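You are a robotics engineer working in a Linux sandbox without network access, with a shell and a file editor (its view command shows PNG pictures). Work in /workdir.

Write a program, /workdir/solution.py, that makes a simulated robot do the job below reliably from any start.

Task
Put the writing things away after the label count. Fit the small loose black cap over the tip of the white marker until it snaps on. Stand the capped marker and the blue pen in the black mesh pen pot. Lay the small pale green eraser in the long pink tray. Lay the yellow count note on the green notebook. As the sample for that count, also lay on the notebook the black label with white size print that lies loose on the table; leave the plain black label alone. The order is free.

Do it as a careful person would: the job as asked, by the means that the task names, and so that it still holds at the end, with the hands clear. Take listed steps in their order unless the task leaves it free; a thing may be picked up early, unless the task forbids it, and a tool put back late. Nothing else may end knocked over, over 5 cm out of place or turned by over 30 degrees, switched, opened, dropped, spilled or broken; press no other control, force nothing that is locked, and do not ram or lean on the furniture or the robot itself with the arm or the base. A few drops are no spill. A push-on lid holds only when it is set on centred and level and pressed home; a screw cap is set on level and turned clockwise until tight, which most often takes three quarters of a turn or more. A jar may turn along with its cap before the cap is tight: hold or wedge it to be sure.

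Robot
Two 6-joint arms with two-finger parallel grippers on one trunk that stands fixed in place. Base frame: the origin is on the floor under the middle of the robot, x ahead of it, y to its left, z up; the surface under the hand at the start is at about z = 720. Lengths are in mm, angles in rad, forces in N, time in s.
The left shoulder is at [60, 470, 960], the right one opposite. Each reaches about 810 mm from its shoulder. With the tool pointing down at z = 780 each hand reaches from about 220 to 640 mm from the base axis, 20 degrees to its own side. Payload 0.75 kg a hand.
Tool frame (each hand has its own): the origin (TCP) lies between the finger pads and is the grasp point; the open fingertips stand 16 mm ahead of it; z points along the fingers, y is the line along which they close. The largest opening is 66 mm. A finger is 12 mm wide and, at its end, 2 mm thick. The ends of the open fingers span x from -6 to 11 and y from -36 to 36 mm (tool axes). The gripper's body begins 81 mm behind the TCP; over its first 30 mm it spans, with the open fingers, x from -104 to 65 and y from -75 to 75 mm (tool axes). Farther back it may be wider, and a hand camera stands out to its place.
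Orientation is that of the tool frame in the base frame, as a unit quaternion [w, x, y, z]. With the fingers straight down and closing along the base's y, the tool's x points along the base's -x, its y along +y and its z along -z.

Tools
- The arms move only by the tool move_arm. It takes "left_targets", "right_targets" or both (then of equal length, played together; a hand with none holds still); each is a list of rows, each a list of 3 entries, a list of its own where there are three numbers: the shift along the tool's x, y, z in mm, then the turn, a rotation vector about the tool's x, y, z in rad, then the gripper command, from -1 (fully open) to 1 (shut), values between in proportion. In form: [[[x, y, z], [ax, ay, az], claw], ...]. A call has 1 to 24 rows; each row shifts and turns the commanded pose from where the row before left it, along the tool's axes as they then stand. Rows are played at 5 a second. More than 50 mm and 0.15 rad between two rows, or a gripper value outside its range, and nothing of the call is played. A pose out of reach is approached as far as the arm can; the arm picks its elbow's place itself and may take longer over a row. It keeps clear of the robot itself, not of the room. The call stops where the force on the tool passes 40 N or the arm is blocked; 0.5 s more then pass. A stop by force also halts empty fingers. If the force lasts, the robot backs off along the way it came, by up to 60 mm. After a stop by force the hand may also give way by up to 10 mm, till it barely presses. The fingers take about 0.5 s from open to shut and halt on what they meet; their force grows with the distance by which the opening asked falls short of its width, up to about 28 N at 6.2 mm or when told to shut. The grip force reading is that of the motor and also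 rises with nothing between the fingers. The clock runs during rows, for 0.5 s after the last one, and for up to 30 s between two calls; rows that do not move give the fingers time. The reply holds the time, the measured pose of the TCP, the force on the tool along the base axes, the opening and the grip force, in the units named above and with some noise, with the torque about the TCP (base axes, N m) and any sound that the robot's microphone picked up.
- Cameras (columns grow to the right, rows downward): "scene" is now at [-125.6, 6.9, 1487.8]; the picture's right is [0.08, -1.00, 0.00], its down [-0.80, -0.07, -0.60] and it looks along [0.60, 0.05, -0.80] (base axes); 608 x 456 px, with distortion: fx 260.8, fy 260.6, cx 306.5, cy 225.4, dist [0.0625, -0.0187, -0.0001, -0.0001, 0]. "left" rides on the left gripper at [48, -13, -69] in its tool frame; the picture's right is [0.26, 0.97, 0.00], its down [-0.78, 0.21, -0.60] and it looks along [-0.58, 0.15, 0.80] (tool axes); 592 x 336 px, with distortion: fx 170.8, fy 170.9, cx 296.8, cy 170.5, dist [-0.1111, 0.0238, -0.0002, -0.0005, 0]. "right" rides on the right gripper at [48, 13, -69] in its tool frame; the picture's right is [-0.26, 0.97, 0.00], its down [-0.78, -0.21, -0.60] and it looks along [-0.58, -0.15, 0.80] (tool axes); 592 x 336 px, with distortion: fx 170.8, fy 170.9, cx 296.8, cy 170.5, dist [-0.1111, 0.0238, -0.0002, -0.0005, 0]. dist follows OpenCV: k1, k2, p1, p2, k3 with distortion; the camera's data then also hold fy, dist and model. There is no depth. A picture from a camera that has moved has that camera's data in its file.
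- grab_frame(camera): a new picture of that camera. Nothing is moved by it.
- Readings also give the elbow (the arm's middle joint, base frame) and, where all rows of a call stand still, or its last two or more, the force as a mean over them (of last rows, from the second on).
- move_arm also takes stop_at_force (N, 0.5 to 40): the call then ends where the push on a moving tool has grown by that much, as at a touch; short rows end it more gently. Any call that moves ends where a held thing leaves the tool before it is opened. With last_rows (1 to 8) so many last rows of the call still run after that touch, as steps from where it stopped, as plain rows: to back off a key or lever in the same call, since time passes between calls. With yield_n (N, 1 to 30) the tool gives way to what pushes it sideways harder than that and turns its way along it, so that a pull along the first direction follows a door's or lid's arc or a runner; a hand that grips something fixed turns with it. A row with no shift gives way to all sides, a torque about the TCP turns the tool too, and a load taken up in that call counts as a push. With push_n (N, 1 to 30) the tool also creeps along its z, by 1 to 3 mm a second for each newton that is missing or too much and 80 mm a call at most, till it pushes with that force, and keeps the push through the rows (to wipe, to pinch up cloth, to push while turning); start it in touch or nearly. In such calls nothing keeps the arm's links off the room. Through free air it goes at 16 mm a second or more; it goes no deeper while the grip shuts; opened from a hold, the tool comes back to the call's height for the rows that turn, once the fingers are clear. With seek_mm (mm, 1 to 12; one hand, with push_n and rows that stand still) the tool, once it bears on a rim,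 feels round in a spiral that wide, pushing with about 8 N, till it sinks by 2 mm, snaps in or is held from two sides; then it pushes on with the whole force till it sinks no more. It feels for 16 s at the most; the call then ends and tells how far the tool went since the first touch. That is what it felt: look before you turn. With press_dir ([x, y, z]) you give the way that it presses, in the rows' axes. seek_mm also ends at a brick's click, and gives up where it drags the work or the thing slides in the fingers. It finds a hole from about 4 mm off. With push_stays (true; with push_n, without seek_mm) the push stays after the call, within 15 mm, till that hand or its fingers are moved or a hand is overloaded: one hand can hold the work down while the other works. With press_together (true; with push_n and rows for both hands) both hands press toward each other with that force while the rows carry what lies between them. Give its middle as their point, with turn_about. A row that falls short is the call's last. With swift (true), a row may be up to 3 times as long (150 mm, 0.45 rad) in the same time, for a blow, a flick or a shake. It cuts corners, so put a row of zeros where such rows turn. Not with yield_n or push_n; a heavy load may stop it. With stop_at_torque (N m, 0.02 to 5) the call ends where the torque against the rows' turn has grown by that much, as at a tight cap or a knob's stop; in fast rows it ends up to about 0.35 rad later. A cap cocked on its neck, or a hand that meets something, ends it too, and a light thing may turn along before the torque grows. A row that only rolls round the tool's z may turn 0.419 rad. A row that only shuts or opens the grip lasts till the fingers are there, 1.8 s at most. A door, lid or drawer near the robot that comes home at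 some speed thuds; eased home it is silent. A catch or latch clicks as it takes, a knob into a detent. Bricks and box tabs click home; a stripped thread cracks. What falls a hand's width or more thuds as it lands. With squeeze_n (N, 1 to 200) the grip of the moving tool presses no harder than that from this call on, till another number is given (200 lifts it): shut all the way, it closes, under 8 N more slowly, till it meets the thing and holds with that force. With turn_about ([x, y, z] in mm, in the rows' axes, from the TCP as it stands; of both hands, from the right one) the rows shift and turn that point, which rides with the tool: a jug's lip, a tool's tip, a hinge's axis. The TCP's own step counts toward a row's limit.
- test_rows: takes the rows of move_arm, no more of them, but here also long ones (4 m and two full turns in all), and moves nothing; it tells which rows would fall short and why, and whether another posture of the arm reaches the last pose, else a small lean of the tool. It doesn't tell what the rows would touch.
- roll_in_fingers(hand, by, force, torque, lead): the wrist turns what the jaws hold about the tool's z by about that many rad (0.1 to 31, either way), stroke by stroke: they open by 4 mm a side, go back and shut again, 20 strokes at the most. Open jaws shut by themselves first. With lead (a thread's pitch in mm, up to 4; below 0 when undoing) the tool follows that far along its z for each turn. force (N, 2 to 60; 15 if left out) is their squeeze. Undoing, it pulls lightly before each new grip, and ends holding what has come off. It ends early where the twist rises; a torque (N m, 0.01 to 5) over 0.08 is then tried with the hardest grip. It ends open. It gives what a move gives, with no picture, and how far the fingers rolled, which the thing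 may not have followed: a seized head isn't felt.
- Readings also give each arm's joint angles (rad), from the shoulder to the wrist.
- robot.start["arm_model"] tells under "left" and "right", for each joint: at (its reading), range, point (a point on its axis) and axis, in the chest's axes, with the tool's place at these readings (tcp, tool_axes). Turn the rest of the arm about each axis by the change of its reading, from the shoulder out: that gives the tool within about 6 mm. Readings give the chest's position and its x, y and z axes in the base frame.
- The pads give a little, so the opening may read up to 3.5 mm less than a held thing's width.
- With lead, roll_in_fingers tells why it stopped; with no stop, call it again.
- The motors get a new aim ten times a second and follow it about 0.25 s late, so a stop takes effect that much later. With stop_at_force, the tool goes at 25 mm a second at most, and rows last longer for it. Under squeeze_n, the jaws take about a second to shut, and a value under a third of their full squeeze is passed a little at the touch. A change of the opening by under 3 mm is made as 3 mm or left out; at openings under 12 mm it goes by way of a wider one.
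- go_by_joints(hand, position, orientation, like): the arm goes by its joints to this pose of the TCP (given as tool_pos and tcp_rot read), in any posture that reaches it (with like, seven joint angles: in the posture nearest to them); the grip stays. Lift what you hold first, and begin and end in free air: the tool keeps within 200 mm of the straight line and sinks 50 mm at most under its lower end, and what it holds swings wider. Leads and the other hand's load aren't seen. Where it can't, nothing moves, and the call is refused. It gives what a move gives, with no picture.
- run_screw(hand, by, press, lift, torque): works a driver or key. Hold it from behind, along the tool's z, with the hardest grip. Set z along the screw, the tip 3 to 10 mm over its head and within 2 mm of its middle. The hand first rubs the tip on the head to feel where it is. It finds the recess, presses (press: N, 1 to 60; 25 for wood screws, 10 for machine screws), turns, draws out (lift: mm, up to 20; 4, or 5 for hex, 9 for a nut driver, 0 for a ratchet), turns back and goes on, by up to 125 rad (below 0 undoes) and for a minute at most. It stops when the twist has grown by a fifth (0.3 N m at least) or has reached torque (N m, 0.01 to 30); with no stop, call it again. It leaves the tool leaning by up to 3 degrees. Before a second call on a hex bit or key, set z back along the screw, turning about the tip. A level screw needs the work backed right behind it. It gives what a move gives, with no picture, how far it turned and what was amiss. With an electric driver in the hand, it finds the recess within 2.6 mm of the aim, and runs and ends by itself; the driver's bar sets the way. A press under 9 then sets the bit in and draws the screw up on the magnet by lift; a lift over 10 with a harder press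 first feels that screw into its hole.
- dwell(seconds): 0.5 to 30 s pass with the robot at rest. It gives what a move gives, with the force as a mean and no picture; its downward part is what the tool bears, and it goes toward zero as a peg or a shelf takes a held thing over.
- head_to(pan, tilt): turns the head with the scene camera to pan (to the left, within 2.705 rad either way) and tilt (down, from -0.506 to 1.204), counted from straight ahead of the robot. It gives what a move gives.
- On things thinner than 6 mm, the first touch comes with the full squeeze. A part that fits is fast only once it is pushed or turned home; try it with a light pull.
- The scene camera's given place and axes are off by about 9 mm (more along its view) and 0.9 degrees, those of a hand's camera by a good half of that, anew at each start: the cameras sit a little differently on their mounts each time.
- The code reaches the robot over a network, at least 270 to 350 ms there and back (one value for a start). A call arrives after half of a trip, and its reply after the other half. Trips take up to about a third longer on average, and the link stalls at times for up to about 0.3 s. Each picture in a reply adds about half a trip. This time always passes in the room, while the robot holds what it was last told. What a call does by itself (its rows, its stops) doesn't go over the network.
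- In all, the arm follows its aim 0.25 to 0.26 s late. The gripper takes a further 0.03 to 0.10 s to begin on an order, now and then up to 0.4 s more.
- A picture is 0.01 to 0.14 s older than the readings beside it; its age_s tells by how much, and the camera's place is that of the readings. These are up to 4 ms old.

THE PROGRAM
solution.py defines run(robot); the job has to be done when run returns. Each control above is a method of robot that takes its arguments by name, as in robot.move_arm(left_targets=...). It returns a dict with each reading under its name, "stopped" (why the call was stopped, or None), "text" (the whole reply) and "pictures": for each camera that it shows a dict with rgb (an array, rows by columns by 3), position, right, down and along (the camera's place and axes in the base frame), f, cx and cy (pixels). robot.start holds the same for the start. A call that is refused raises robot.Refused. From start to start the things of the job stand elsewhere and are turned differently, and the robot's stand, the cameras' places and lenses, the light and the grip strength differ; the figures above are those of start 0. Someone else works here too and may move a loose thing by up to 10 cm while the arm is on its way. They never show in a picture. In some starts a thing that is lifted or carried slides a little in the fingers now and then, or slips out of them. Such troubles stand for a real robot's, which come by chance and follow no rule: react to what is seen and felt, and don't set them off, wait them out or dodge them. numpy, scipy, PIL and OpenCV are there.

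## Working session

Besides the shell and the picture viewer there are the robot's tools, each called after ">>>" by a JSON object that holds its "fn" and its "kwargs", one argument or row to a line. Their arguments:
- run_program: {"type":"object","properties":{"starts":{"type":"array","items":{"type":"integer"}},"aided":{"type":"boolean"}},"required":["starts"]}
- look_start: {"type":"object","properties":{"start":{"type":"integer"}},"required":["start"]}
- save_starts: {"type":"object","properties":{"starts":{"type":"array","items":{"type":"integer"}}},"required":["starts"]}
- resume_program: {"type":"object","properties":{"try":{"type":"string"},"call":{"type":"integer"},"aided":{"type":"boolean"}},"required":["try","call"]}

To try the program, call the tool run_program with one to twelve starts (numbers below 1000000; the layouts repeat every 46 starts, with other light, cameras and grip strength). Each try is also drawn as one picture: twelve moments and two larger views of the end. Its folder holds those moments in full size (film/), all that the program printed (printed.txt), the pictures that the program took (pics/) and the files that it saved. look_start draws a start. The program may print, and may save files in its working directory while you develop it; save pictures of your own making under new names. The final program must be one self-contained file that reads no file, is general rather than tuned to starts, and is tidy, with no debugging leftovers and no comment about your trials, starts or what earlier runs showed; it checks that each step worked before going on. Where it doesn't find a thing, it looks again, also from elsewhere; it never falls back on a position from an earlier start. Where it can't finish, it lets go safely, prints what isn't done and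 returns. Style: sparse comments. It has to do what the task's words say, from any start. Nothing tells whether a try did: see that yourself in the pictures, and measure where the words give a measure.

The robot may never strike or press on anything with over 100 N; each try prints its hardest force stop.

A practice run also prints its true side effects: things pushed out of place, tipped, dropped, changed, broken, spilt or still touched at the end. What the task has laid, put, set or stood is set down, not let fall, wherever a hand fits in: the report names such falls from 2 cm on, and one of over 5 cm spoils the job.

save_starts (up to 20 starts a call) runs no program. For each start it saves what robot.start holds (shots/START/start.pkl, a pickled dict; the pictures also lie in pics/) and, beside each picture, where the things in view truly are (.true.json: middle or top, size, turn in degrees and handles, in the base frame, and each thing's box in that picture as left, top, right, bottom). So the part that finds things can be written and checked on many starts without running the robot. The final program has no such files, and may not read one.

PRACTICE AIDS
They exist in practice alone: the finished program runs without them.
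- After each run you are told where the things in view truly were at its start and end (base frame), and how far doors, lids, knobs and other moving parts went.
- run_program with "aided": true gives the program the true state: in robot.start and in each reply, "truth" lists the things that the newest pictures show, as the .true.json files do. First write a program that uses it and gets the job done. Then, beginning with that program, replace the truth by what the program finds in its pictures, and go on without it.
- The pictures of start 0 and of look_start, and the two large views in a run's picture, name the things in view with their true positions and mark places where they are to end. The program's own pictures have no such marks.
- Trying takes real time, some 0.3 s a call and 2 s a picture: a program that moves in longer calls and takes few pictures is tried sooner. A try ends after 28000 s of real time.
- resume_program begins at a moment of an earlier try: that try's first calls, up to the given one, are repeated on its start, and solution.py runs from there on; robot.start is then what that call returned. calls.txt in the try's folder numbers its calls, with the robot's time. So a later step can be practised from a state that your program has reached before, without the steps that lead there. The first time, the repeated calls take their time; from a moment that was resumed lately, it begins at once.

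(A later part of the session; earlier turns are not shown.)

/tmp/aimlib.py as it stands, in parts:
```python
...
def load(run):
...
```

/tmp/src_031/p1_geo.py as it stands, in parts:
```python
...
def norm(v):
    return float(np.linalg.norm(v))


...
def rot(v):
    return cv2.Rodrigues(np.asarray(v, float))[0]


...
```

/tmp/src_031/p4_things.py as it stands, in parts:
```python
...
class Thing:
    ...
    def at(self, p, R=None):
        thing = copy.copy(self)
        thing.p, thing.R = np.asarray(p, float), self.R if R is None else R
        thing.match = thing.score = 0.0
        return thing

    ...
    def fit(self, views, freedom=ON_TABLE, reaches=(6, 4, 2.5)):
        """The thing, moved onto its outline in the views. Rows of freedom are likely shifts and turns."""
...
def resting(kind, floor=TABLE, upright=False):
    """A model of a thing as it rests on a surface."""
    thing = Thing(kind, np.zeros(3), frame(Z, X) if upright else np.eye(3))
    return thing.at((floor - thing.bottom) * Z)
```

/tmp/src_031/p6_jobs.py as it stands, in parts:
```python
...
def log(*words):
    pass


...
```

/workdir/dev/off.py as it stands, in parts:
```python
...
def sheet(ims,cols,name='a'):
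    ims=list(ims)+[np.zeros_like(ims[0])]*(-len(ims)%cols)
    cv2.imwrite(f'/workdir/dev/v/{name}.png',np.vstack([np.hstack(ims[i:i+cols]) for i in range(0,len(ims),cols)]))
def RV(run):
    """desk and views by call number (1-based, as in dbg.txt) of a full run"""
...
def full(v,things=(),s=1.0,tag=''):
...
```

```bash
cd /workdir; cat > /tmp/tl.py <<'EOF'
import pickle,sys,numpy as np
run,name,a,b=sys.argv[1],sys.argv[2],int(sys.argv[3]),int(sys.argv[4])
D=pickle.load(open(f'/workdir/runs/{run}/log.pkl','rb'))
for i,(n,kw,rep) in enumerate(D['log'][a:b],a+1):
    ts=[t for t in rep.get('truth') or [] if t['name']==name and 'centre' in t]
    side='left' if 'left_targets' in kw else 'right' if 'right_targets' in kw else None
    s=f"{i} {n} {kw.get('camera','')} t={rep.get('time','')}"
    if side: s+=f" {side} rows {len(kw[side+'_targets'])} claw {kw[side+'_targets'][-1][2]:.2f} p {rep[side+'_tool_pos']} w {rep[side+'_grip_width']} g {rep[side+'_grasp_force']} F {rep[side+'_force']} {rep['stopped'] or ''}"
    for t in ts: s+=f" | {t['centre']} {t.get('yaw','')} tilt {t.get('tilt','')} top {t.get('top_z','')} open {t.get('lies_open','')} {t.get('own_corners','')}"
    print(s[:330])
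EOF
python3 /tmp/tl.py 032_start198 "count note" 360 384; ls runs/032_start198/pics | sed -n 1,3p; cat dev/off.py | sed -n 15,70p
```

```text
361 move_arm  t=890.0 left rows 2 claw -0.58 p [455.1, 64.7, 738.9] w 51.8 g 0.0 F [-2.5, 4.5, 3.3]  | [451.0, 63.0, 721.0]  tilt  top 722.0 open 1.0 [[423.0, 78.0, 722.0], [435.0, 36.0, 722.0], [479.0, 49.0, 720.0], [467.0, 91.0, 720.0]]
362 move_arm  t=891.7 left rows 4 claw -0.58 p [453.8, 65.5, 737.3] w 51.5 g 0.1 F [1.2, 0.4, 14.2]  | [451.0, 63.0, 721.0]  tilt  top 722.0 open 1.0 [[423.0, 78.0, 722.0], [435.0, 36.0, 722.0], [479.0, 49.0, 720.0], [467.0, 91.0, 720.0]]
363 move_arm  t=893.0 left rows 2 claw -0.58 p [454.0, 65.5, 737.2] w 51.2 g 0.0 F [13.2, -14.0, 5.4]  | [451.0, 63.0, 721.0]  tilt  top 722.0 open 1.0 [[423.0, 78.0, 722.0], [435.0, 36.0, 722.0], [479.0, 49.0, 720.0], [467.0, 91.0, 720.0]]
364 move_arm  t=895.1 left rows 4 claw -0.24 p [453.4, 66.2, 737.2] w 39.5 g 0.5 F [-11.4, 12.1, 1.0] stopped in row 4 (left hand): the held thing left the tool; the commanded pose is now the measured one | [451.0, 65.0, 729.0]  tilt  top 735.0 open 1.0 [[423.0, 76.0, 721.0], [436.0, 39.0, 726.0], [479.0, 52.0, 733.0], [467.0, 9
365 move_arm  t=896.8 left rows 4 claw -0.20 p [457.9, 61.9, 751.2] w 39.5 g 0.1 F [6.8, -5.9, -8.4]  | [455.0, 61.0, 743.0]  tilt  top 749.0 open 0.99 [[428.0, 72.0, 734.0], [441.0, 34.0, 740.0], [484.0, 48.0, 747.0], [472.0, 85.0, 735.0]]
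366 move_arm  t=898.7 left rows 5 claw -0.17 p [457.8, 63.0, 790.8] w 38.5 g 0.3 F [13.9, -13.6, -8.0]  | [456.0, 62.0, 783.0]  tilt  top 789.0 open 1.0 [[428.0, 73.0, 774.0], [440.0, 36.0, 780.0], [484.0, 49.0, 786.0], [472.0, 86.0, 774.0]]
367 grab_frame left t= | [456.0, 62.0, 783.0]  tilt  top 789.0 open 0.99 [[428.0, 73.0, 774.0], [440.0, 36.0, 780.0], [484.0, 49.0, 787.0], [472.0, 86.0, 774.0]]
368 move_arm  t=903.9 left rows 18 claw -0.17 p [340.7, 340.6, 793.4] w 38.5 g 0.2 F [11.9, -5.8, -8.2]  | [338.0, 340.0, 786.0]  tilt  top 793.0 open 0.97 [[311.0, 350.0, 777.0], [323.0, 314.0, 784.0], [367.0, 328.0, 790.0], [355.0, 364.0, 778.0]]
369 grab_frame left t= | [338.0, 340.0, 786.0]  tilt  top 793.0 open 0.96 [[311.0, 350.0, 777.0], [323.0, 314.0, 784.0], [367.0, 328.0, 790.0], [355.0, 364.0, 778.0]]
370 move_arm  t=906.2 left rows 3 claw -0.17 p [338.8, 339.6, 769.4] w 38.5 g 0.1 F [-3.6, 1.3, 6.5]  | [336.0, 339.0, 762.0]  tilt  top 769.0 open 0.99 [[309.0, 350.0, 754.0], [321.0, 313.0, 759.0], [364.0, 326.0, 766.0], [353.0, 363.0, 754.0]]
371 move_arm  t=907.5 left rows 2 claw -0.17 p [335.9, 341.8, 762.8] w 38.5 g 0.4 F [-3.3, 2.2, 6.2]  | [333.0, 341.0, 756.0]  tilt  top 762.0 open 0.98 [[306.0, 352.0, 748.0], [318.0, 315.0, 753.0], [361.0, 328.0, 759.0], [349.0, 365.0, 748.0]]
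372 move_arm  t=909.2 left rows 4 claw -0.17 p [335.6, 342.0, 753.3] w 38.5 g 0.1 F [-3.5, 1.7, 7.0]  | [333.0, 341.0, 747.0]  tilt  top 753.0 open 0.98 [[305.0, 352.0, 738.0], [318.0, 315.0, 744.0], [361.0, 328.0, 749.0], [349.0, 365.0, 738.0]]
373 move_arm  t=916.2 left rows 5 claw -0.61 p [336.6, 342.4, 752.9] w 52.5 g 0.1 F [-1.2, 1.8, 5.9]  | [430.0, 374.0, 734.0]  tilt  top 735.0 open 1.0 [[461.0, 367.0, 735.0], [437.0, 404.0, 735.0], [398.0, 380.0, 733.0], [422.0, 343.0, 733.0]]
374 move_arm  t=917.9 left rows 4 claw -0.61 p [342.5, 337.4, 764.8] w 52.5 g 0.0 F [3.9, -1.4, -10.5]  | [430.0, 374.0, 734.0]  tilt  top 735.0 open 1.0 [[461.0, 367.0, 735.0], [437.0, 404.0, 735.0], [398.0, 380.0, 733.0], [422.0, 343.0, 733.0]]
375 move_arm  t=919.8 left rows 5 claw -0.61 p [334.0, 339.8, 807.6] w 52.5 g 0.0 F [-0.2, -0.4, -10.7]  | [430.0, 374.0, 734.0]  tilt  top 735.0 open 1.0 [[461.0, 367.0, 735.0], [437.0, 404.0, 735.0], [398.0, 380.0, 733.0], [422.0, 343.0, 733.0]]
376 grab_frame left t= | [430.0, 374.0, 734.0]  tilt  top 735.0 open 1.0 [[461.0, 367.0, 735.0], [437.0, 404.0, 735.0], [398.0, 380.0, 733.0], [422.0, 343.0, 733.0]]
377 move_arm  t=922.0 right rows 3 claw 0.09 p [240.6, -473.4, 980.2] w 28.8 g 0.0 F [-0.9, 0.3, -0.3]  | [430.0, 374.0, 734.0]  tilt  top 735.0 open 1.0 [[461.0, 367.0, 735.0], [437.0, 404.0, 735.0], [398.0, 380.0, 733.0], [422.0, 343.0, 733.0]]
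378 move_arm  t=923.4 left rows 3 claw -0.59 p [335.1, 339.2, 808.8] w 52.5 g 0.0 F [0.3, -0.8, -10.1]  | [430.0, 374.0, 734.0]  tilt  top 735.0 open 1.0 [[461.0, 367.0, 735.0], [437.0, 404.0, 735.0], [398.0, 380.0, 733.0], [422.0, 343.0, 733.0]]
379 move_arm  t=927.1 left rows 14 claw -0.59 p [243.3, 465.2, 976.9] w 52.5 g 0.1 F [11.3, 0.5, 1.7]  | [430.0, 374.0, 734.0]  tilt  top 735.0 open 1.0 [[461.0, 367.0, 735.0], [437.0, 404.0, 735.0], [398.0, 380.0, 733.0], [422.0, 343.0, 733.0]]
380 go_by_joints  t=928.2 | [430.0, 374.0, 734.0]  tilt  top 735.0 open 1.0 [[461.0, 367.0, 735.0], [437.0, 404.0, 735.0], [398.0, 380.0, 733.0], [422.0, 343.0, 733.0]]
381 grab_frame scene t= | [430.0, 374.0, 734.0]  tilt  top 735.0 open 1.0 [[461.0, 367.0, 735.0], [437.0, 404.0, 735.0], [398.0, 380.0, 733.0], [422.0, 343.0, 733.0]]
382 move_arm  t=932.7 left rows 15 claw -0.59 p [302.5, 248.6, 916.5] w 52.5 g 0.0 F [-7.6, 8.9, -0.3]  | [430.0, 374.0, 734.0]  tilt  top 735.0 open 1.0 [[461.0, 367.0, 735.0], [437.0, 404.0, 735.0], [398.0, 380.0, 733.0], [422.0, 343.0, 733.0]]
383 grab_frame left t= | [430.0, 374.0, 734.0]  tilt  top 735.0 open 1.0 [[461.0, 367.0, 735.0], [437.0, 404.0, 735.0], [398.0, 380.0, 733.0], [422.0, 343.0, 733.0]]
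384 move_arm  t=936.8 left rows 13 claw -0.59 p [379.4, 99.3, 916.4] w 52.5 g 0.1 F [-9.7, 11.9, -0.2]  | [430.0, 374.0, 734.0]  tilt  top 735.0 open 1.0 [[461.0, 367.0, 735.0], [437.0, 404.0, 735.0], [398.0, 380.0, 733.0], [422.0, 343.0, 733.0]]
000_left.json
000_left.png
000_right.json
            if n=='grab_frame':
                s.cur=rep; c=kw['camera']
                out.append(View(rep['pictures'][c]) if c=='scene' else arms[c].look())
            elif 'left_tool_pos' in rep:
                for a in arms.values(): a.take(rep)
        return out
def lm_err(v,T):
    out=[]
    for n,z in(('lone size label',720.7),('tape tag',721),('stray blank label',720.7)):
        if n not in T: continue
        p=np.mean(T[n]['own_corners'],0) if 'own_corners' in T[n] else np.array(T[n]['centre'])
        if (v.p[2]-720)/norm(p-v.p)<0.55: continue
        G=grid(p[0]-25,p[0]+25,p[1]-25,p[1]+25,.5,z)
        if not v.sees(G).all(): continue
        o=v.sample(G).astype(float); d=np.linalg.norm(o-np.median(o.reshape(-1,3),0),axis=-1); b=(d>0.5*np.percentile(d,97)).astype(np.uint8)
        n_,lab,st,ce=cv2.connectedComponentsWithStats(b); i=1+np.argmax(st[1:,4])
        mo=cv2.moments(cv2.convexHull(np.argwhere(lab==i).astype(np.int32)))
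        if 200<mo['m00']/4<600: out.append((n[:4],np.array([mo['m10'],mo['m01']])/mo['m00']*.5-25))
    return out
def calibrated(run,cal=None):
    r=Replay(run); A={s:Arm(r,s) for s in('left','right')}
    c=pickle.load(open(f'/workdir/dev/{cal or run}.cal','rb'))
    for s,a in A.items(): a.errors,a.mount=c[s]
    V=r.views(A)
    if not cal: V[0].p,V[0].R=c['scene']
    return r,A,V
RUNS=[f'005_start{s}' for s in(0,1,4,9,11,16)]
def gauge(V,T): return np.r_[np.median([e for v in V[1:] for n,e in lm_err(v,T)],0),0]
def overlay(v,things,size=380,pad=14):
    uv=np.vstack([v.project(np.vstack(t.pieces())) for t in things]); c=(uv.min(0)+uv.max(0))/2; h=(uv.max(0)-uv.min(0)).max()/2+pad; s=size/2/h
    M=np.array([[s,0,size/2-s*c[0]],[0,s,size/2-s*c[1]]]); im=cv2.warpAffine(v.rgb[...,::-1],M,(size,size),flags=cv2.INTER_CUBIC)
    for t in things:
        for col,l,here,n in t.outline(v):
            for p in here: cv2.circle(im,tuple(np.int32((M@np.r_[p,1])*8)),8,(0,255,0) if t.kind!='notebook' else (0,0,255),-1,shift=3)
    cv2.putText(im,' '.join(f'{t.kind} {t.match:.2f}' for t in things),(2,12),0,.45,(0,255,255))
    return im
def sheet(ims,cols,name='a'):
    ims=list(ims)+[np.zeros_like(ims[0])]*(-len(ims)%cols)
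    cv2.imwrite(f'/workdir/dev/v/{name}.png',np.vstack([np.hstack(ims[i:i+cols]) for i in range(0,len(ims),cols)]))
def RV(run):
    """desk and views by call number (1-based, as in dbg.txt) of a full run"""
    r=Replay(run); d=Tidy(r); c=pickle.load(open(f'/workdir/runs/{run}/cal.pkl','rb')); V={}
    for a in d.arms: a.errors,a.mount=c[a.side]
    d.head=c['scene']; A={a.side:a for a in d.arms}; T={}
    for i,(n,kw,rep) in enumerate(r.log):
        for t in rep.get('truth') or []: T={**T,t['name']+('_top' if 'top' in t else ''):t}
        if n=='grab_frame':
            r.cur=rep; V[i+1]=v=d.look(A.get(kw['camera'])); v.T=T; v.cam=kw['camera']; v.poses={a.side:a.pose() for a in d.arms}
        elif 'left_tool_pos' in rep:
            for a in d.arms: a.take(rep)
    if c["scene"]: d.measure([v for i,v in V.items() if i<=38])
    return d,V
def full(v,things=(),s=1.0,tag=''):
    im=v.rgb[...,::-1].copy(); im[v.clear==0]=im[v.clear==0]//2+np.uint8([0,0,50])
    im=cv2.resize(im,None,fx=s,fy=s,interpolation=cv2.INTER_CUBIC)
    for t in things:
```

```bash
cd /workdir; python3 /tmp/tl.py 032_start188 "eraser" 38 73 | cut -c1-210; python3 - <<'EOF'
import pickle,glob
for run in sorted(glob.glob('/workdir/runs/032_*'))[:6]:
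    D=pickle.load(open(run+'/log.pkl','rb')); t0=0; out=[]
    for n,kw,rep in D['log']:
        if n=='move_arm' and 'left_targets' in kw and len(kw['left_targets'])==5 and abs(kw['left_targets'][-1][2]+0.61)<0.02 and kw['left_targets'][0][2]>-0.45: out.append(round(rep['time']-t0,1))
        t0=rep.get('time',t0)
    print(run[-3:],out)
EOF
```

```text
39 move_arm  t=127.3 right rows 23 claw 0.03 p [239.7, -248.5, 777.7] w 32.0 g 0.1 F [3.8, 1.7, 5.9]  | [233.0, -240.0, 723.0] 125.0 tilt 0 top  open  
40 grab_frame right t= | [233.0, -240.0, 723.0] 125.0 tilt 0 top  open  
41 move_arm  t=129.7 right rows 4 claw 0.03 p [239.2, -249.4, 743.8] w 32.0 g 0.1 F [-7.3, -5.3, 8.9]  | [233.0, -240.0, 723.0] 125.0 tilt 0 top  open  
42 move_arm  t=131.4 right rows 4 claw 0.03 p [239.5, -249.4, 736.8] w 31.0 g 0.0 F [-10.5, -9.6, 14.5]  | [233.0, -240.0, 723.0] 125.0 tilt 0 top  open  
43 move_arm  t=132.5 right rows 3 claw 1.00 p [240.3, -248.7, 737.3] w 6.4 g 29.6 F [-1.4, -1.8, 5.9] stopped in row 1 (right hand): the force on the tool passed its limit at 40 N (the readings are from after t
44 move_arm  t=134.2 right rows 4 claw 1.00 p [247.0, -243.2, 749.8] w 0.0 g 23.3 F [7.7, 3.2, -11.1]  | [232.0, -241.0, 723.0] 119.0 tilt 0 top  open  
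45 move_arm  t=135.7 right rows 3 claw 1.00 p [240.7, -248.2, 765.3] w 0.0 g 23.4 F [9.8, 4.9, -12.9]  | [232.0, -241.0, 723.0] 119.0 tilt 0 top  open  
46 move_arm  t=137.5 right rows 4 claw 1.00 p [243.9, -247.4, 743.6] w 0.0 g 23.2 F [-7.5, -5.9, 9.1]  | [232.0, -241.0, 723.0] 119.0 tilt 0 top  open  
47 move_arm  t=139.5 right rows 5 claw 0.03 p [244.6, -246.7, 743.6] w 32.0 g 0.0 F [-5.2, -3.3, 6.2]  | [232.0, -241.0, 723.0] 119.0 tilt 0 top  open  
48 move_arm  t=140.9 right rows 2 claw 0.03 p [243.0, -246.7, 769.1] w 32.0 g 0.0 F [10.0, 5.1, -13.2]  | [232.0, -241.0, 723.0] 119.0 tilt 0 top  open  
49 move_arm  t=150.6 right rows 24 claw 0.03 p [238.6, -243.0, 845.1] w 32.0 g 0.1 F [-0.3, 0.5, 4.0]  | [232.0, -241.0, 723.0] 119.0 tilt 0 top  open  
50 move_arm  t=154.1 right rows 13 claw 0.03 p [243.6, -242.3, 784.4] w 32.0 g 0.1 F [-8.1, -4.5, 8.4]  | [232.0, -241.0, 723.0] 119.0 tilt 0 top  open  
51 grab_frame right t= | [232.0, -241.0, 723.0] 119.0 tilt 0 top  open  
52 move_arm  t=156.6 right rows 4 claw 0.03 p [239.3, -249.9, 743.6] w 32.0 g 0.1 F [4.5, 3.5, 5.9]  | [232.0, -241.0, 723.0] 119.0 tilt 0 top  open  
53 move_arm  t=158.1 right rows 2 claw 0.03 p [236.0, -251.5, 743.8] w 32.0 g 0.1 F [3.3, 3.3, 5.6]  | [232.0, -241.0, 723.0] 119.0 tilt 0 top  open  
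54 move_arm  t=159.5 right rows 2 claw 0.03 p [237.5, -251.8, 745.6] w 32.0 g 0.1 F [3.3, 2.3, 4.1]  | [232.0, -241.0, 723.0] 119.0 tilt 0 top  open  
55 move_arm  t=160.7 right rows 2 claw 0.03 p [236.2, -250.8, 744.0] w 32.0 g 0.2 F [2.8, 0.0, 3.9]  | [232.0, -241.0, 723.0] 119.0 tilt 0 top  open  
56 move_arm  t=162.1 right rows 2 claw 0.03 p [236.6, -250.3, 743.9] w 32.0 g 0.1 F [4.1, -0.3, 2.5]  | [232.0, -241.0, 723.0] 119.0 tilt 0 top  open  
57 move_arm  t=163.8 right rows 4 claw 0.03 p [238.2, -249.8, 739.0] w 30.7 g 0.0 F [-8.4, -9.6, 21.3]  | [232.0, -241.0, 723.0] 119.0 tilt 0 top  open  
58 move_arm  t=165.1 right rows 2 claw 0.03 p [237.9, -250.0, 739.0] w 31.4 g 0.0 F [-6.1, -3.5, 17.5]  | [232.0, -241.0, 723.0] 119.0 tilt 0 top  open  
59 move_arm  t=166.4 right rows 2 claw 0.03 p [238.2, -249.8, 739.1] w 31.0 g 0.1 F [-1.2, -5.5, 17.5]  | [232.0, -241.0, 723.0] 119.0 tilt 0 top  open  
60 move_arm  t=168.1 right rows 3 claw 1.00 p [237.4, -250.8, 737.0] w 7.7 g 30.1 F [-5.5, -4.0, 14.2]  | [233.0, -239.0, 726.0] 97.0 tilt 20 top  open  
61 move_arm  t=169.8 right rows 4 claw 1.00 p [245.6, -245.4, 750.2] w 7.7 g 30.0 F [6.7, 3.1, -12.4]  | [242.0, -233.0, 740.0] 98.0 tilt 18 top  open  
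62 move_arm  t=171.5 right rows 4 claw 1.00 p [236.8, -248.3, 768.6] w 7.7 g 30.4 F [7.3, 5.5, -14.6]  | [232.0, -236.0, 758.0] 98.0 tilt 19 top  open  
63 move_arm  t=177.0 right rows 18 claw 1.00 p [408.7, -487.0, 782.9] w 7.7 g 30.0 F [-9.1, 4.9, 8.9]  | [420.0, -476.0, 772.0] 25.0 tilt 22 top  open  
64 grab_frame right t= | [420.0, -476.0, 772.0] 25.0 tilt 22 top  open  
65 move_arm  t=179.4 right rows 3 claw 1.00 p [406.9, -482.5, 754.1] w 7.7 g 30.0 F [-8.2, 1.5, 8.3]  | [419.0, -472.0, 744.0] 25.0 tilt 23 top  open  
66 move_arm  t=180.7 right rows 2 claw 1.00 p [407.6, -483.3, 752.9] w 7.7 g 29.7 F [-7.4, 2.0, 7.7]  | [420.0, -472.0, 742.0] 25.0 tilt 22 top  open  
67 move_arm  t=182.0 right rows 2 claw 1.00 p [407.5, -484.9, 751.8] w 7.7 g 30.2 F [-6.2, 2.0, 7.2]  | [420.0, -474.0, 741.0] 25.0 tilt 22 top  open  
68 move_arm  t=183.7 right rows 4 claw 1.00 p [408.6, -483.4, 744.4] w 7.7 g 29.5 F [-7.7, 2.0, 9.5]  | [421.0, -473.0, 734.0] 25.0 tilt 23 top  open  
69 move_arm  t=185.7 right rows 5 claw 0.43 p [409.7, -483.5, 744.2] w 18.6 g 0.1 F [-6.7, 3.0, 6.7]  | [421.0, -472.0, 731.0] 28.0 tilt 19 top  open  
70 move_arm  t=187.4 right rows 4 claw 0.43 p [418.1, -484.9, 757.5] w 18.6 g 0.0 F [2.3, -2.6, -10.2]  | [421.0, -472.0, 731.0] 28.0 tilt 19 top  open  
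71 move_arm  t=189.1 right rows 4 claw 0.43 p [409.6, -485.0, 800.2] w 18.6 g 0.0 F [9.9, -3.3, -11.8]  | [421.0, -472.0, 731.0] 28.0 tilt 19 top  open  
72 grab_frame right t= | [421.0, -472.0, 731.0] 28.0 tilt 19 top  open  
73 move_arm  t=195.5 right rows 23 claw 0.43 p [246.7, -468.6, 979.2] w 18.6 g 0.1 F [5.0, -1.2, -7.1]  | [421.0, -472.0, 731.0] 28.0 tilt 19 top  open  
185 [1.9]
188 [2.1]
189 [2.0, 2.0]
191 [2.0]
192 [2.0]
193 [2.5]
```

```bash
cd /workdir; python3 - <<'EOF'
import pickle,glob,numpy as np
D=pickle.load(open('/workdir/runs/032_start198/log.pkl','rb'))
n,kw,rep=D['log'][372]; print([r[2] for r in kw['left_targets']]); print([l for l in rep['text'].split('\n') if not l.startswith(('left_','right_','chest','head'))])
# jumps of things that no hand was near, and release calls that took long
for run in sorted(glob.glob('/workdir/runs/03[012]_*')):
    D=pickle.load(open(run+'/log.pkl','rb')); last={}; t0=0
    for i,(n,kw,rep) in enumerate(D['log'],1):
        for t in rep.get('truth') or []:
            if 'centre' not in t or t['name'] not in('eraser','pen','marker pen','marker cap','count note','lone size label','notebook','pen pot','long pink tray'): continue
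            c=np.array(t['centre']); k=t['name']
            if k in last and np.linalg.norm((c-last[k])[:2])>25 and c[2]<740 and last[k][2]<750 and not (k in('count note','lone size label') and abs(c[2]-last[k][2])<2 and n=='move_arm' and min(np.linalg.norm(np.array(rep[s+'_tool_pos'])-c) for s in('left','right'))<30):
                print(run[-12:],i,n,k,last[k],'->',c,'d',np.linalg.norm((c-last[k])[:2]).round(),'dt',round(rep.get('time',t0)-t0,1),'rows',[len(v) for v in kw.values() if isinstance(v,list)])
            last[k]=c
        t0=rep.get('time',t0)
EOF
```

```text
[-0.31313131313131315, -0.45959595959595956, -0.606060606060606, -0.606060606060606, -0.606060606060606]
['time: 916.2', "left joints allow a turn about the tool's z of: [3.84, -2.269]"]
/030_start74 40 grab_frame eraser [ 242. -202.  724.] -> [ 206. -264.  723.] d 72.0 dt 0.0 rows []
/031_start85 39 move_arm eraser [ 337. -215.  723.] -> [ 383. -186.  723.] d 54.0 dt 35.3 rows [22]
032_start188 320 move_arm pen [276.  54. 725.] -> [233.  -5. 725.] d 73.0 dt 1.5 rows [3]
032_start198 373 move_arm count note [333. 341. 747.] -> [430. 374. 734.] d 102.0 dt 7.0 rows [5]
```

```bash
cd /workdir; grep -n -B12 -A3 "!! meet\|!! set_down" runs/032_start189/dbg.txt | cut -c1-190 | head -70
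```

```text
91-[231|0]   sight left 0.58 in hand [-5.8  0.7 17. ] [0.539, -0.035, -0.841] marker [370.9  62.4 857.8] yaw -89 up 46 m 0.00 true [375.0, 64.0, 852.0]
92-[233|0]   sight left 0.55 in hand [-6.7  0.5 18.2] [0.546, -0.027, -0.837] marker [371.3  61.1 844.3] yaw -91 up 53 m 0.00 true [374.0, 61.0, 839.0]
93-[235|0]   sight left 0.57 in hand [-8.9  0.8 22.6] [0.556, -0.017, -0.831] marker [352.3  64.4 850. ] yaw -69 up 45 m 0.00 true [355.0, 62.0, 849.0]
94-[237|0]   sight left 0.5 in hand [-8.9  0.8 22.2] [0.558, -0.016, -0.829] marker [355.6  56.7 846.9] yaw -67 up 54 m 0.00 true [359.0, 54.0, 845.0]
95-[240|0]   sight left 0.58 in hand [-8.8  0.7 22.3] [0.557, -0.018, -0.83] marker [388.6  63.1 854.1] yaw -113 up 44 m 0.00 true [393.0, 60.0, 853.0]
96-[242|0]   sight left 0.49 in hand [-8.4  0.8 22.1] [0.552, -0.02, -0.834] marker [386.4  54.3 848.1] yaw -113 up 55 m 0.00 true [390.0, 51.0, 846.0]
97-[245|0]   sight left 0.52 in hand [-7.9  0.8 20.9] [0.55, -0.024, -0.835] marker [300.1  25.5 884.8] yaw -89 up 45 m 0.00 true [303.0, 25.0, 882.0]
98-[247|0]   sight left 0.6 in hand [-7.2  1.  20. ] [0.545, -0.031, -0.838] marker [300.4  16.6 879.2] yaw -89 up 55 m 0.00 true [304.0, 16.0, 875.0]
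99-[250|0]   sight left 0.5 in hand [-7.6  0.7 20.2] [0.549, -0.024, -0.835] marker [284.2  22.2 882.6] yaw -68 up 46 m 0.00 true [286.0, 22.0, 879.0]
100-[253|0]   sight left 0.58 in hand [-7.1  0.9 19.9] [0.544, -0.03, -0.838] marker [285.7  15.1 876.7] yaw -66 up 55 m 0.00 true [288.0, 15.0, 872.0]
101-[256|0]   sight left 0.67 in hand [-8.   0.7 21.3] [0.549, -0.024, -0.835] marker [318.7  23.5 882.3] yaw -114 up 44 m 0.00 true [322.0, 22.0, 880.0]
102-[258|0]   sight left 0.6 in hand [-7.7  0.6 20.7] [0.55, -0.024, -0.835] marker [316.3  14.2 878.1] yaw -114 up 55 m 0.00 true [320.0, 13.0, 875.0]
103:[258|0]   !! meet Blocked the hands find no place to meet
104-[258|0]  !! try_cap Blocked the hands find no place to meet
105-[258|0] recover
106-[258|0]  holding right True 12.5
--
157-[401|958]    eraser [478.1 -89.2 727.5] yaw 94 up 0 m 0.65 true [477.0, -94.0, 727.0] DONE
158-[401|958]    label [331.2 325.  733.3] yaw 21 up 0 m 0.90 true [336.0, 321.0, 734.0] DONE
159-[401|958] job note
160-[401|958] pick left note
161-[404|0]  refind 1.32 note [447.8  69.3 720.3] yaw 20 up 0 m 0.99 true [450.0, 64.0, 721.0]
162-[412|996]  lowered left p [447.5  68.8 722. ] lean 1 w 51.9 g 0.1 F [-3.4, 3.4, 2.8] miss [-0.3 -0.5  0. ]
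163-[414|999]  roll 0.05 [-0.2 -0.3 -2.7]
164-[416|1002]  STOP left stopped in row 3 (left hand): the held thing left the tool; the commanded pose is now the measured one
165-[419|0]  share 0.8216834
166-[419|0] picked left p [452.6  62.8 779.4] lean 2 w 37.6 g 0.1 F [17.7, -18.6, -6.2]
167-[419|0] set_down left note
168-[421|0]  holding left True 37.6
169:[421|0]  !! set_down Trouble the notebook isn't where it was
170-[421|0] recover
171-[422|1014]  holding left True 37.6
172-[422|1014]  set_down left note
```

```bash
cd /workdir; sed -n '66,90p;106,122p' runs/032_start189/dbg.txt | cut -c1-180; cat > /tmp/v189.py <<'EOF'
import sys; sys.path.insert(0,'/workdir/dev')
from off import *
d,V=RV('032_start189'); v=V[421]
m=resting('notebook'); b=m.at((306,341,m.p[2]),rot(np.radians(103)*Z))
f=b.fit([v]); print(f.p,f.match)
d2,V2=RV('032_start198')
ims=[full(v,[f]),full(V2[369]),full(V2[376]),full(V2[367])]
sheet(ims,2)
EOF
python3 /tmp/v189.py; grep "notebook" runs/032_start189/dbg.txt | cut -c1-130 | head -12
```

```text
[171|427] job capped marker
[171|427] pick left marker
[174|0]  refind 0.6 marker [413.1  53.2 726.7] yaw 0 up 0 m 0.96 true [414.0, 49.0, 727.0]
[182|466]  lowered left p [432.1  52.9 722. ] lean 0 w 30.0 g 0.0 F [3.9, -4.9, 3.1] miss [ 0.5 -0.5 -0.5]
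[185|471]  holding left True 12.2
[185|471] picked left p [432.   54.7 751.3] lean 0 w 12.2 g 26.9 F [15.2, -19.5, -8.8]
[185|471] pick right cap
[190|0]  refind 0.37 cap [289.6 -77.8 736.5] yaw 0 up 90 m 0.89 true [289.0, -80.0, 736.0]
[196|496]  lowered right p [289.7 -77.4 738.8] lean 1 w 34.6 g 0.2 F [1.0, 1.3, 4.0] miss [0.1 0.5 0.8]
[199|501]  holding right True 12.5
[199|501] picked right p [290.4 -76.2 767.4] lean 0 w 12.5 g 27.0 F [0.0, -1.4, -9.3]
[199|501] try_cap
[199|501]  meet
[203|0]   sight left 0.68 in hand [-9.4  0.  17.4] [0.611, -0.018, -0.791] marker [330.9  45.1 800.7] yaw 88 up 83 m 0.00 true [333.0, 41.0, 795.0]
[206|0]   sight left 0.52 in hand [-7.6  0.1 18.7] [0.557, -0.018, -0.83] marker [330.5  58.6 798.3] yaw -90 up 58 m 0.00 true [333.0, 58.0, 794.0]
[208|0]   sight left 0.6 in hand [-6.9  0.2 18.1] [0.55, -0.021, -0.835] marker [312.3  63.5 808.4] yaw -66 up 45 m 0.00 true [314.0, 65.0, 804.0]
[211|0]   sight left 0.51 in hand [-7.5  0.1 18.6] [0.556, -0.018, -0.831] marker [314.9  58.  797.1] yaw -67 up 54 m 0.00 true [316.0, 58.0, 792.0]
[214|0]   sight left 0.59 in hand [-7.4  0.1 18.7] [0.555, -0.018, -0.832] marker [349.3  60.9 812.9] yaw -114 up 45 m 0.00 true [353.0, 60.0, 809.0]
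[216|0]   sight left 0.54 in hand [-10.3   0.2  23.8] [0.568, -0.003, -0.823] marker [348.1  57.8 798.5] yaw -115 up 54 m 0.00 true [351.0, 54.0, 799.0]
[219|0]   sight left 0.55 in hand [-6.9  0.3 18.5] [0.548, -0.022, -0.836] marker [331.  111.7 846.5] yaw -89 up 47 m 0.00 true [334.0, 113.0, 842.0]
[221|0]   sight left 0.49 in hand [-7.2  0.3 18.6] [0.55, -0.023, -0.835] marker [331.1 108.  832.2] yaw -91 up 55 m 0.00 true [334.0, 108.0, 827.0]
[223|0]   sight left 0.58 in hand [-7.2  0.1 18.8] [0.552, -0.018, -0.833] marker [313.9 112.2 837.7] yaw -68 up 45 m 0.00 true [316.0, 113.0, 834.0]
[225|0]   sight left 0.5 in hand [-7.6  0.2 19.5] [0.552, -0.018, -0.834] marker [315.5 106.9 831.3] yaw -68 up 55 m 0.00 true [318.0, 106.0, 827.0]
[227|0]   sight left 0.56 in hand [-9.6  0.4 22.9] [0.564, -0.01, -0.826] marker [350.4 114.2 836.8] yaw -114 up 44 m 0.00 true [354.0, 111.0, 836.0]
[229|0]   sight left 0.58 in hand [-8.8  0.7 22.1] [0.556, -0.017, -0.831] marker [346.3 104.2 833.3] yaw -112 up 55 m 0.00 true [351.0, 101.0, 832.0]
[258|0]  holding right True 12.5
[258|0]  holding left True 12.0
[258|0]  set_down right cap
[265|638]  set right p [ 309.2 -329.4  794.2] lean 0 w 32.5 g 0.0 F [-2.4, 0.6, -11.4]
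[265|638]  set_down left marker
[274|663]  set left p [380.7 187.8 789. ] lean 56 w 23.0 g 0.1 F [12.5, -4.2, -10.4]
[274|663] take_stock
[310|756]  bare, capped 0.94 0.74
[310|756]    notebook [304.6 336.9 726.5] yaw 105 up 0 m 0.68 true [310.0, 338.0, 726.0] 
[310|756]    tray [ 478.9 -231.1  725.5] yaw 91 up 0 m 0.75 true [475.0, -235.0, 725.0] 
[310|756]    pot [ 356.  -251.3  769. ] yaw 0 up 90 m 0.68 true [353.0, -255.0, 769.0] 
[310|756]    pen [265.8 102.1 724.8] yaw 127 up 0 m 0.85 true [267.0, 99.0, 725.0] 
[310|756]    note [448.6  69.2 720.3] yaw 20 up 0 m 0.98 true [450.0, 64.0, 721.0] 
[310|756]    cap [ 309.9 -326.9  736.5] yaw 0 up 90 m 0.76 true [304.0, -331.0, 736.0] 
[310|756]    marker [368.2 169.2 726.7] yaw 59 up 0 m 0.94 true [371.0, 164.0, 727.0] 
[310|756]    eraser [478.1 -89.4 727.5] yaw 100 up 0 m 0.67 true [477.0, -94.0, 727.0] DONE
[310|756]    label [331.1 325.3 733.3] yaw 22 up 0 m 0.86 true [336.0, 321.0, 734.0] DONE
[300.8 336.9 726.5] 0.4305139255049441
[38|89]    notebook [303.7 340.6 726.5] yaw 105 up 0 m 0.52 true [310.0, 338.0, 726.0] 
[92|241]    notebook [304.  338.5 726.5] yaw 105 up 0 m 0.59 true [310.0, 338.0, 726.0] 
[131|0]  refind 3.35 notebook [306.3 336.6 726.5] yaw 106 up 0 m 0.72 true [310.0, 338.0, 726.0]
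[171|427]    notebook [303.6 342.  726.5] yaw 106 up 0 m 0.65 true [310.0, 338.0, 726.0] 
[310|756]    notebook [304.6 336.9 726.5] yaw 105 up 0 m 0.68 true [310.0, 338.0, 726.0] 
[401|958]    notebook [303.5 342.4 726.5] yaw 106 up 0 m 0.57 true [310.0, 338.0, 726.0] 
[421|0]  !! set_down Trouble the notebook isn't where it was
[464|1114]    notebook [304.1 340.4 726.5] yaw 105 up 0 m 0.60 true [310.0, 338.0, 726.0] 
[482|0]  refind 10.04 notebook [311.3 343.6 726.5] yaw 102 up 0 m 0.47 true [310.0, 338.0, 726.0]
[522|1261]    notebook [303.9 339.7 726.5] yaw 105 up 0 m 0.52 true [310.0, 338.0, 726.0] 
[635|1511]    notebook [303.3 342.1 726.5] yaw 107 up 0 m 0.56 true [310.0, 338.0, 726.0] 
```

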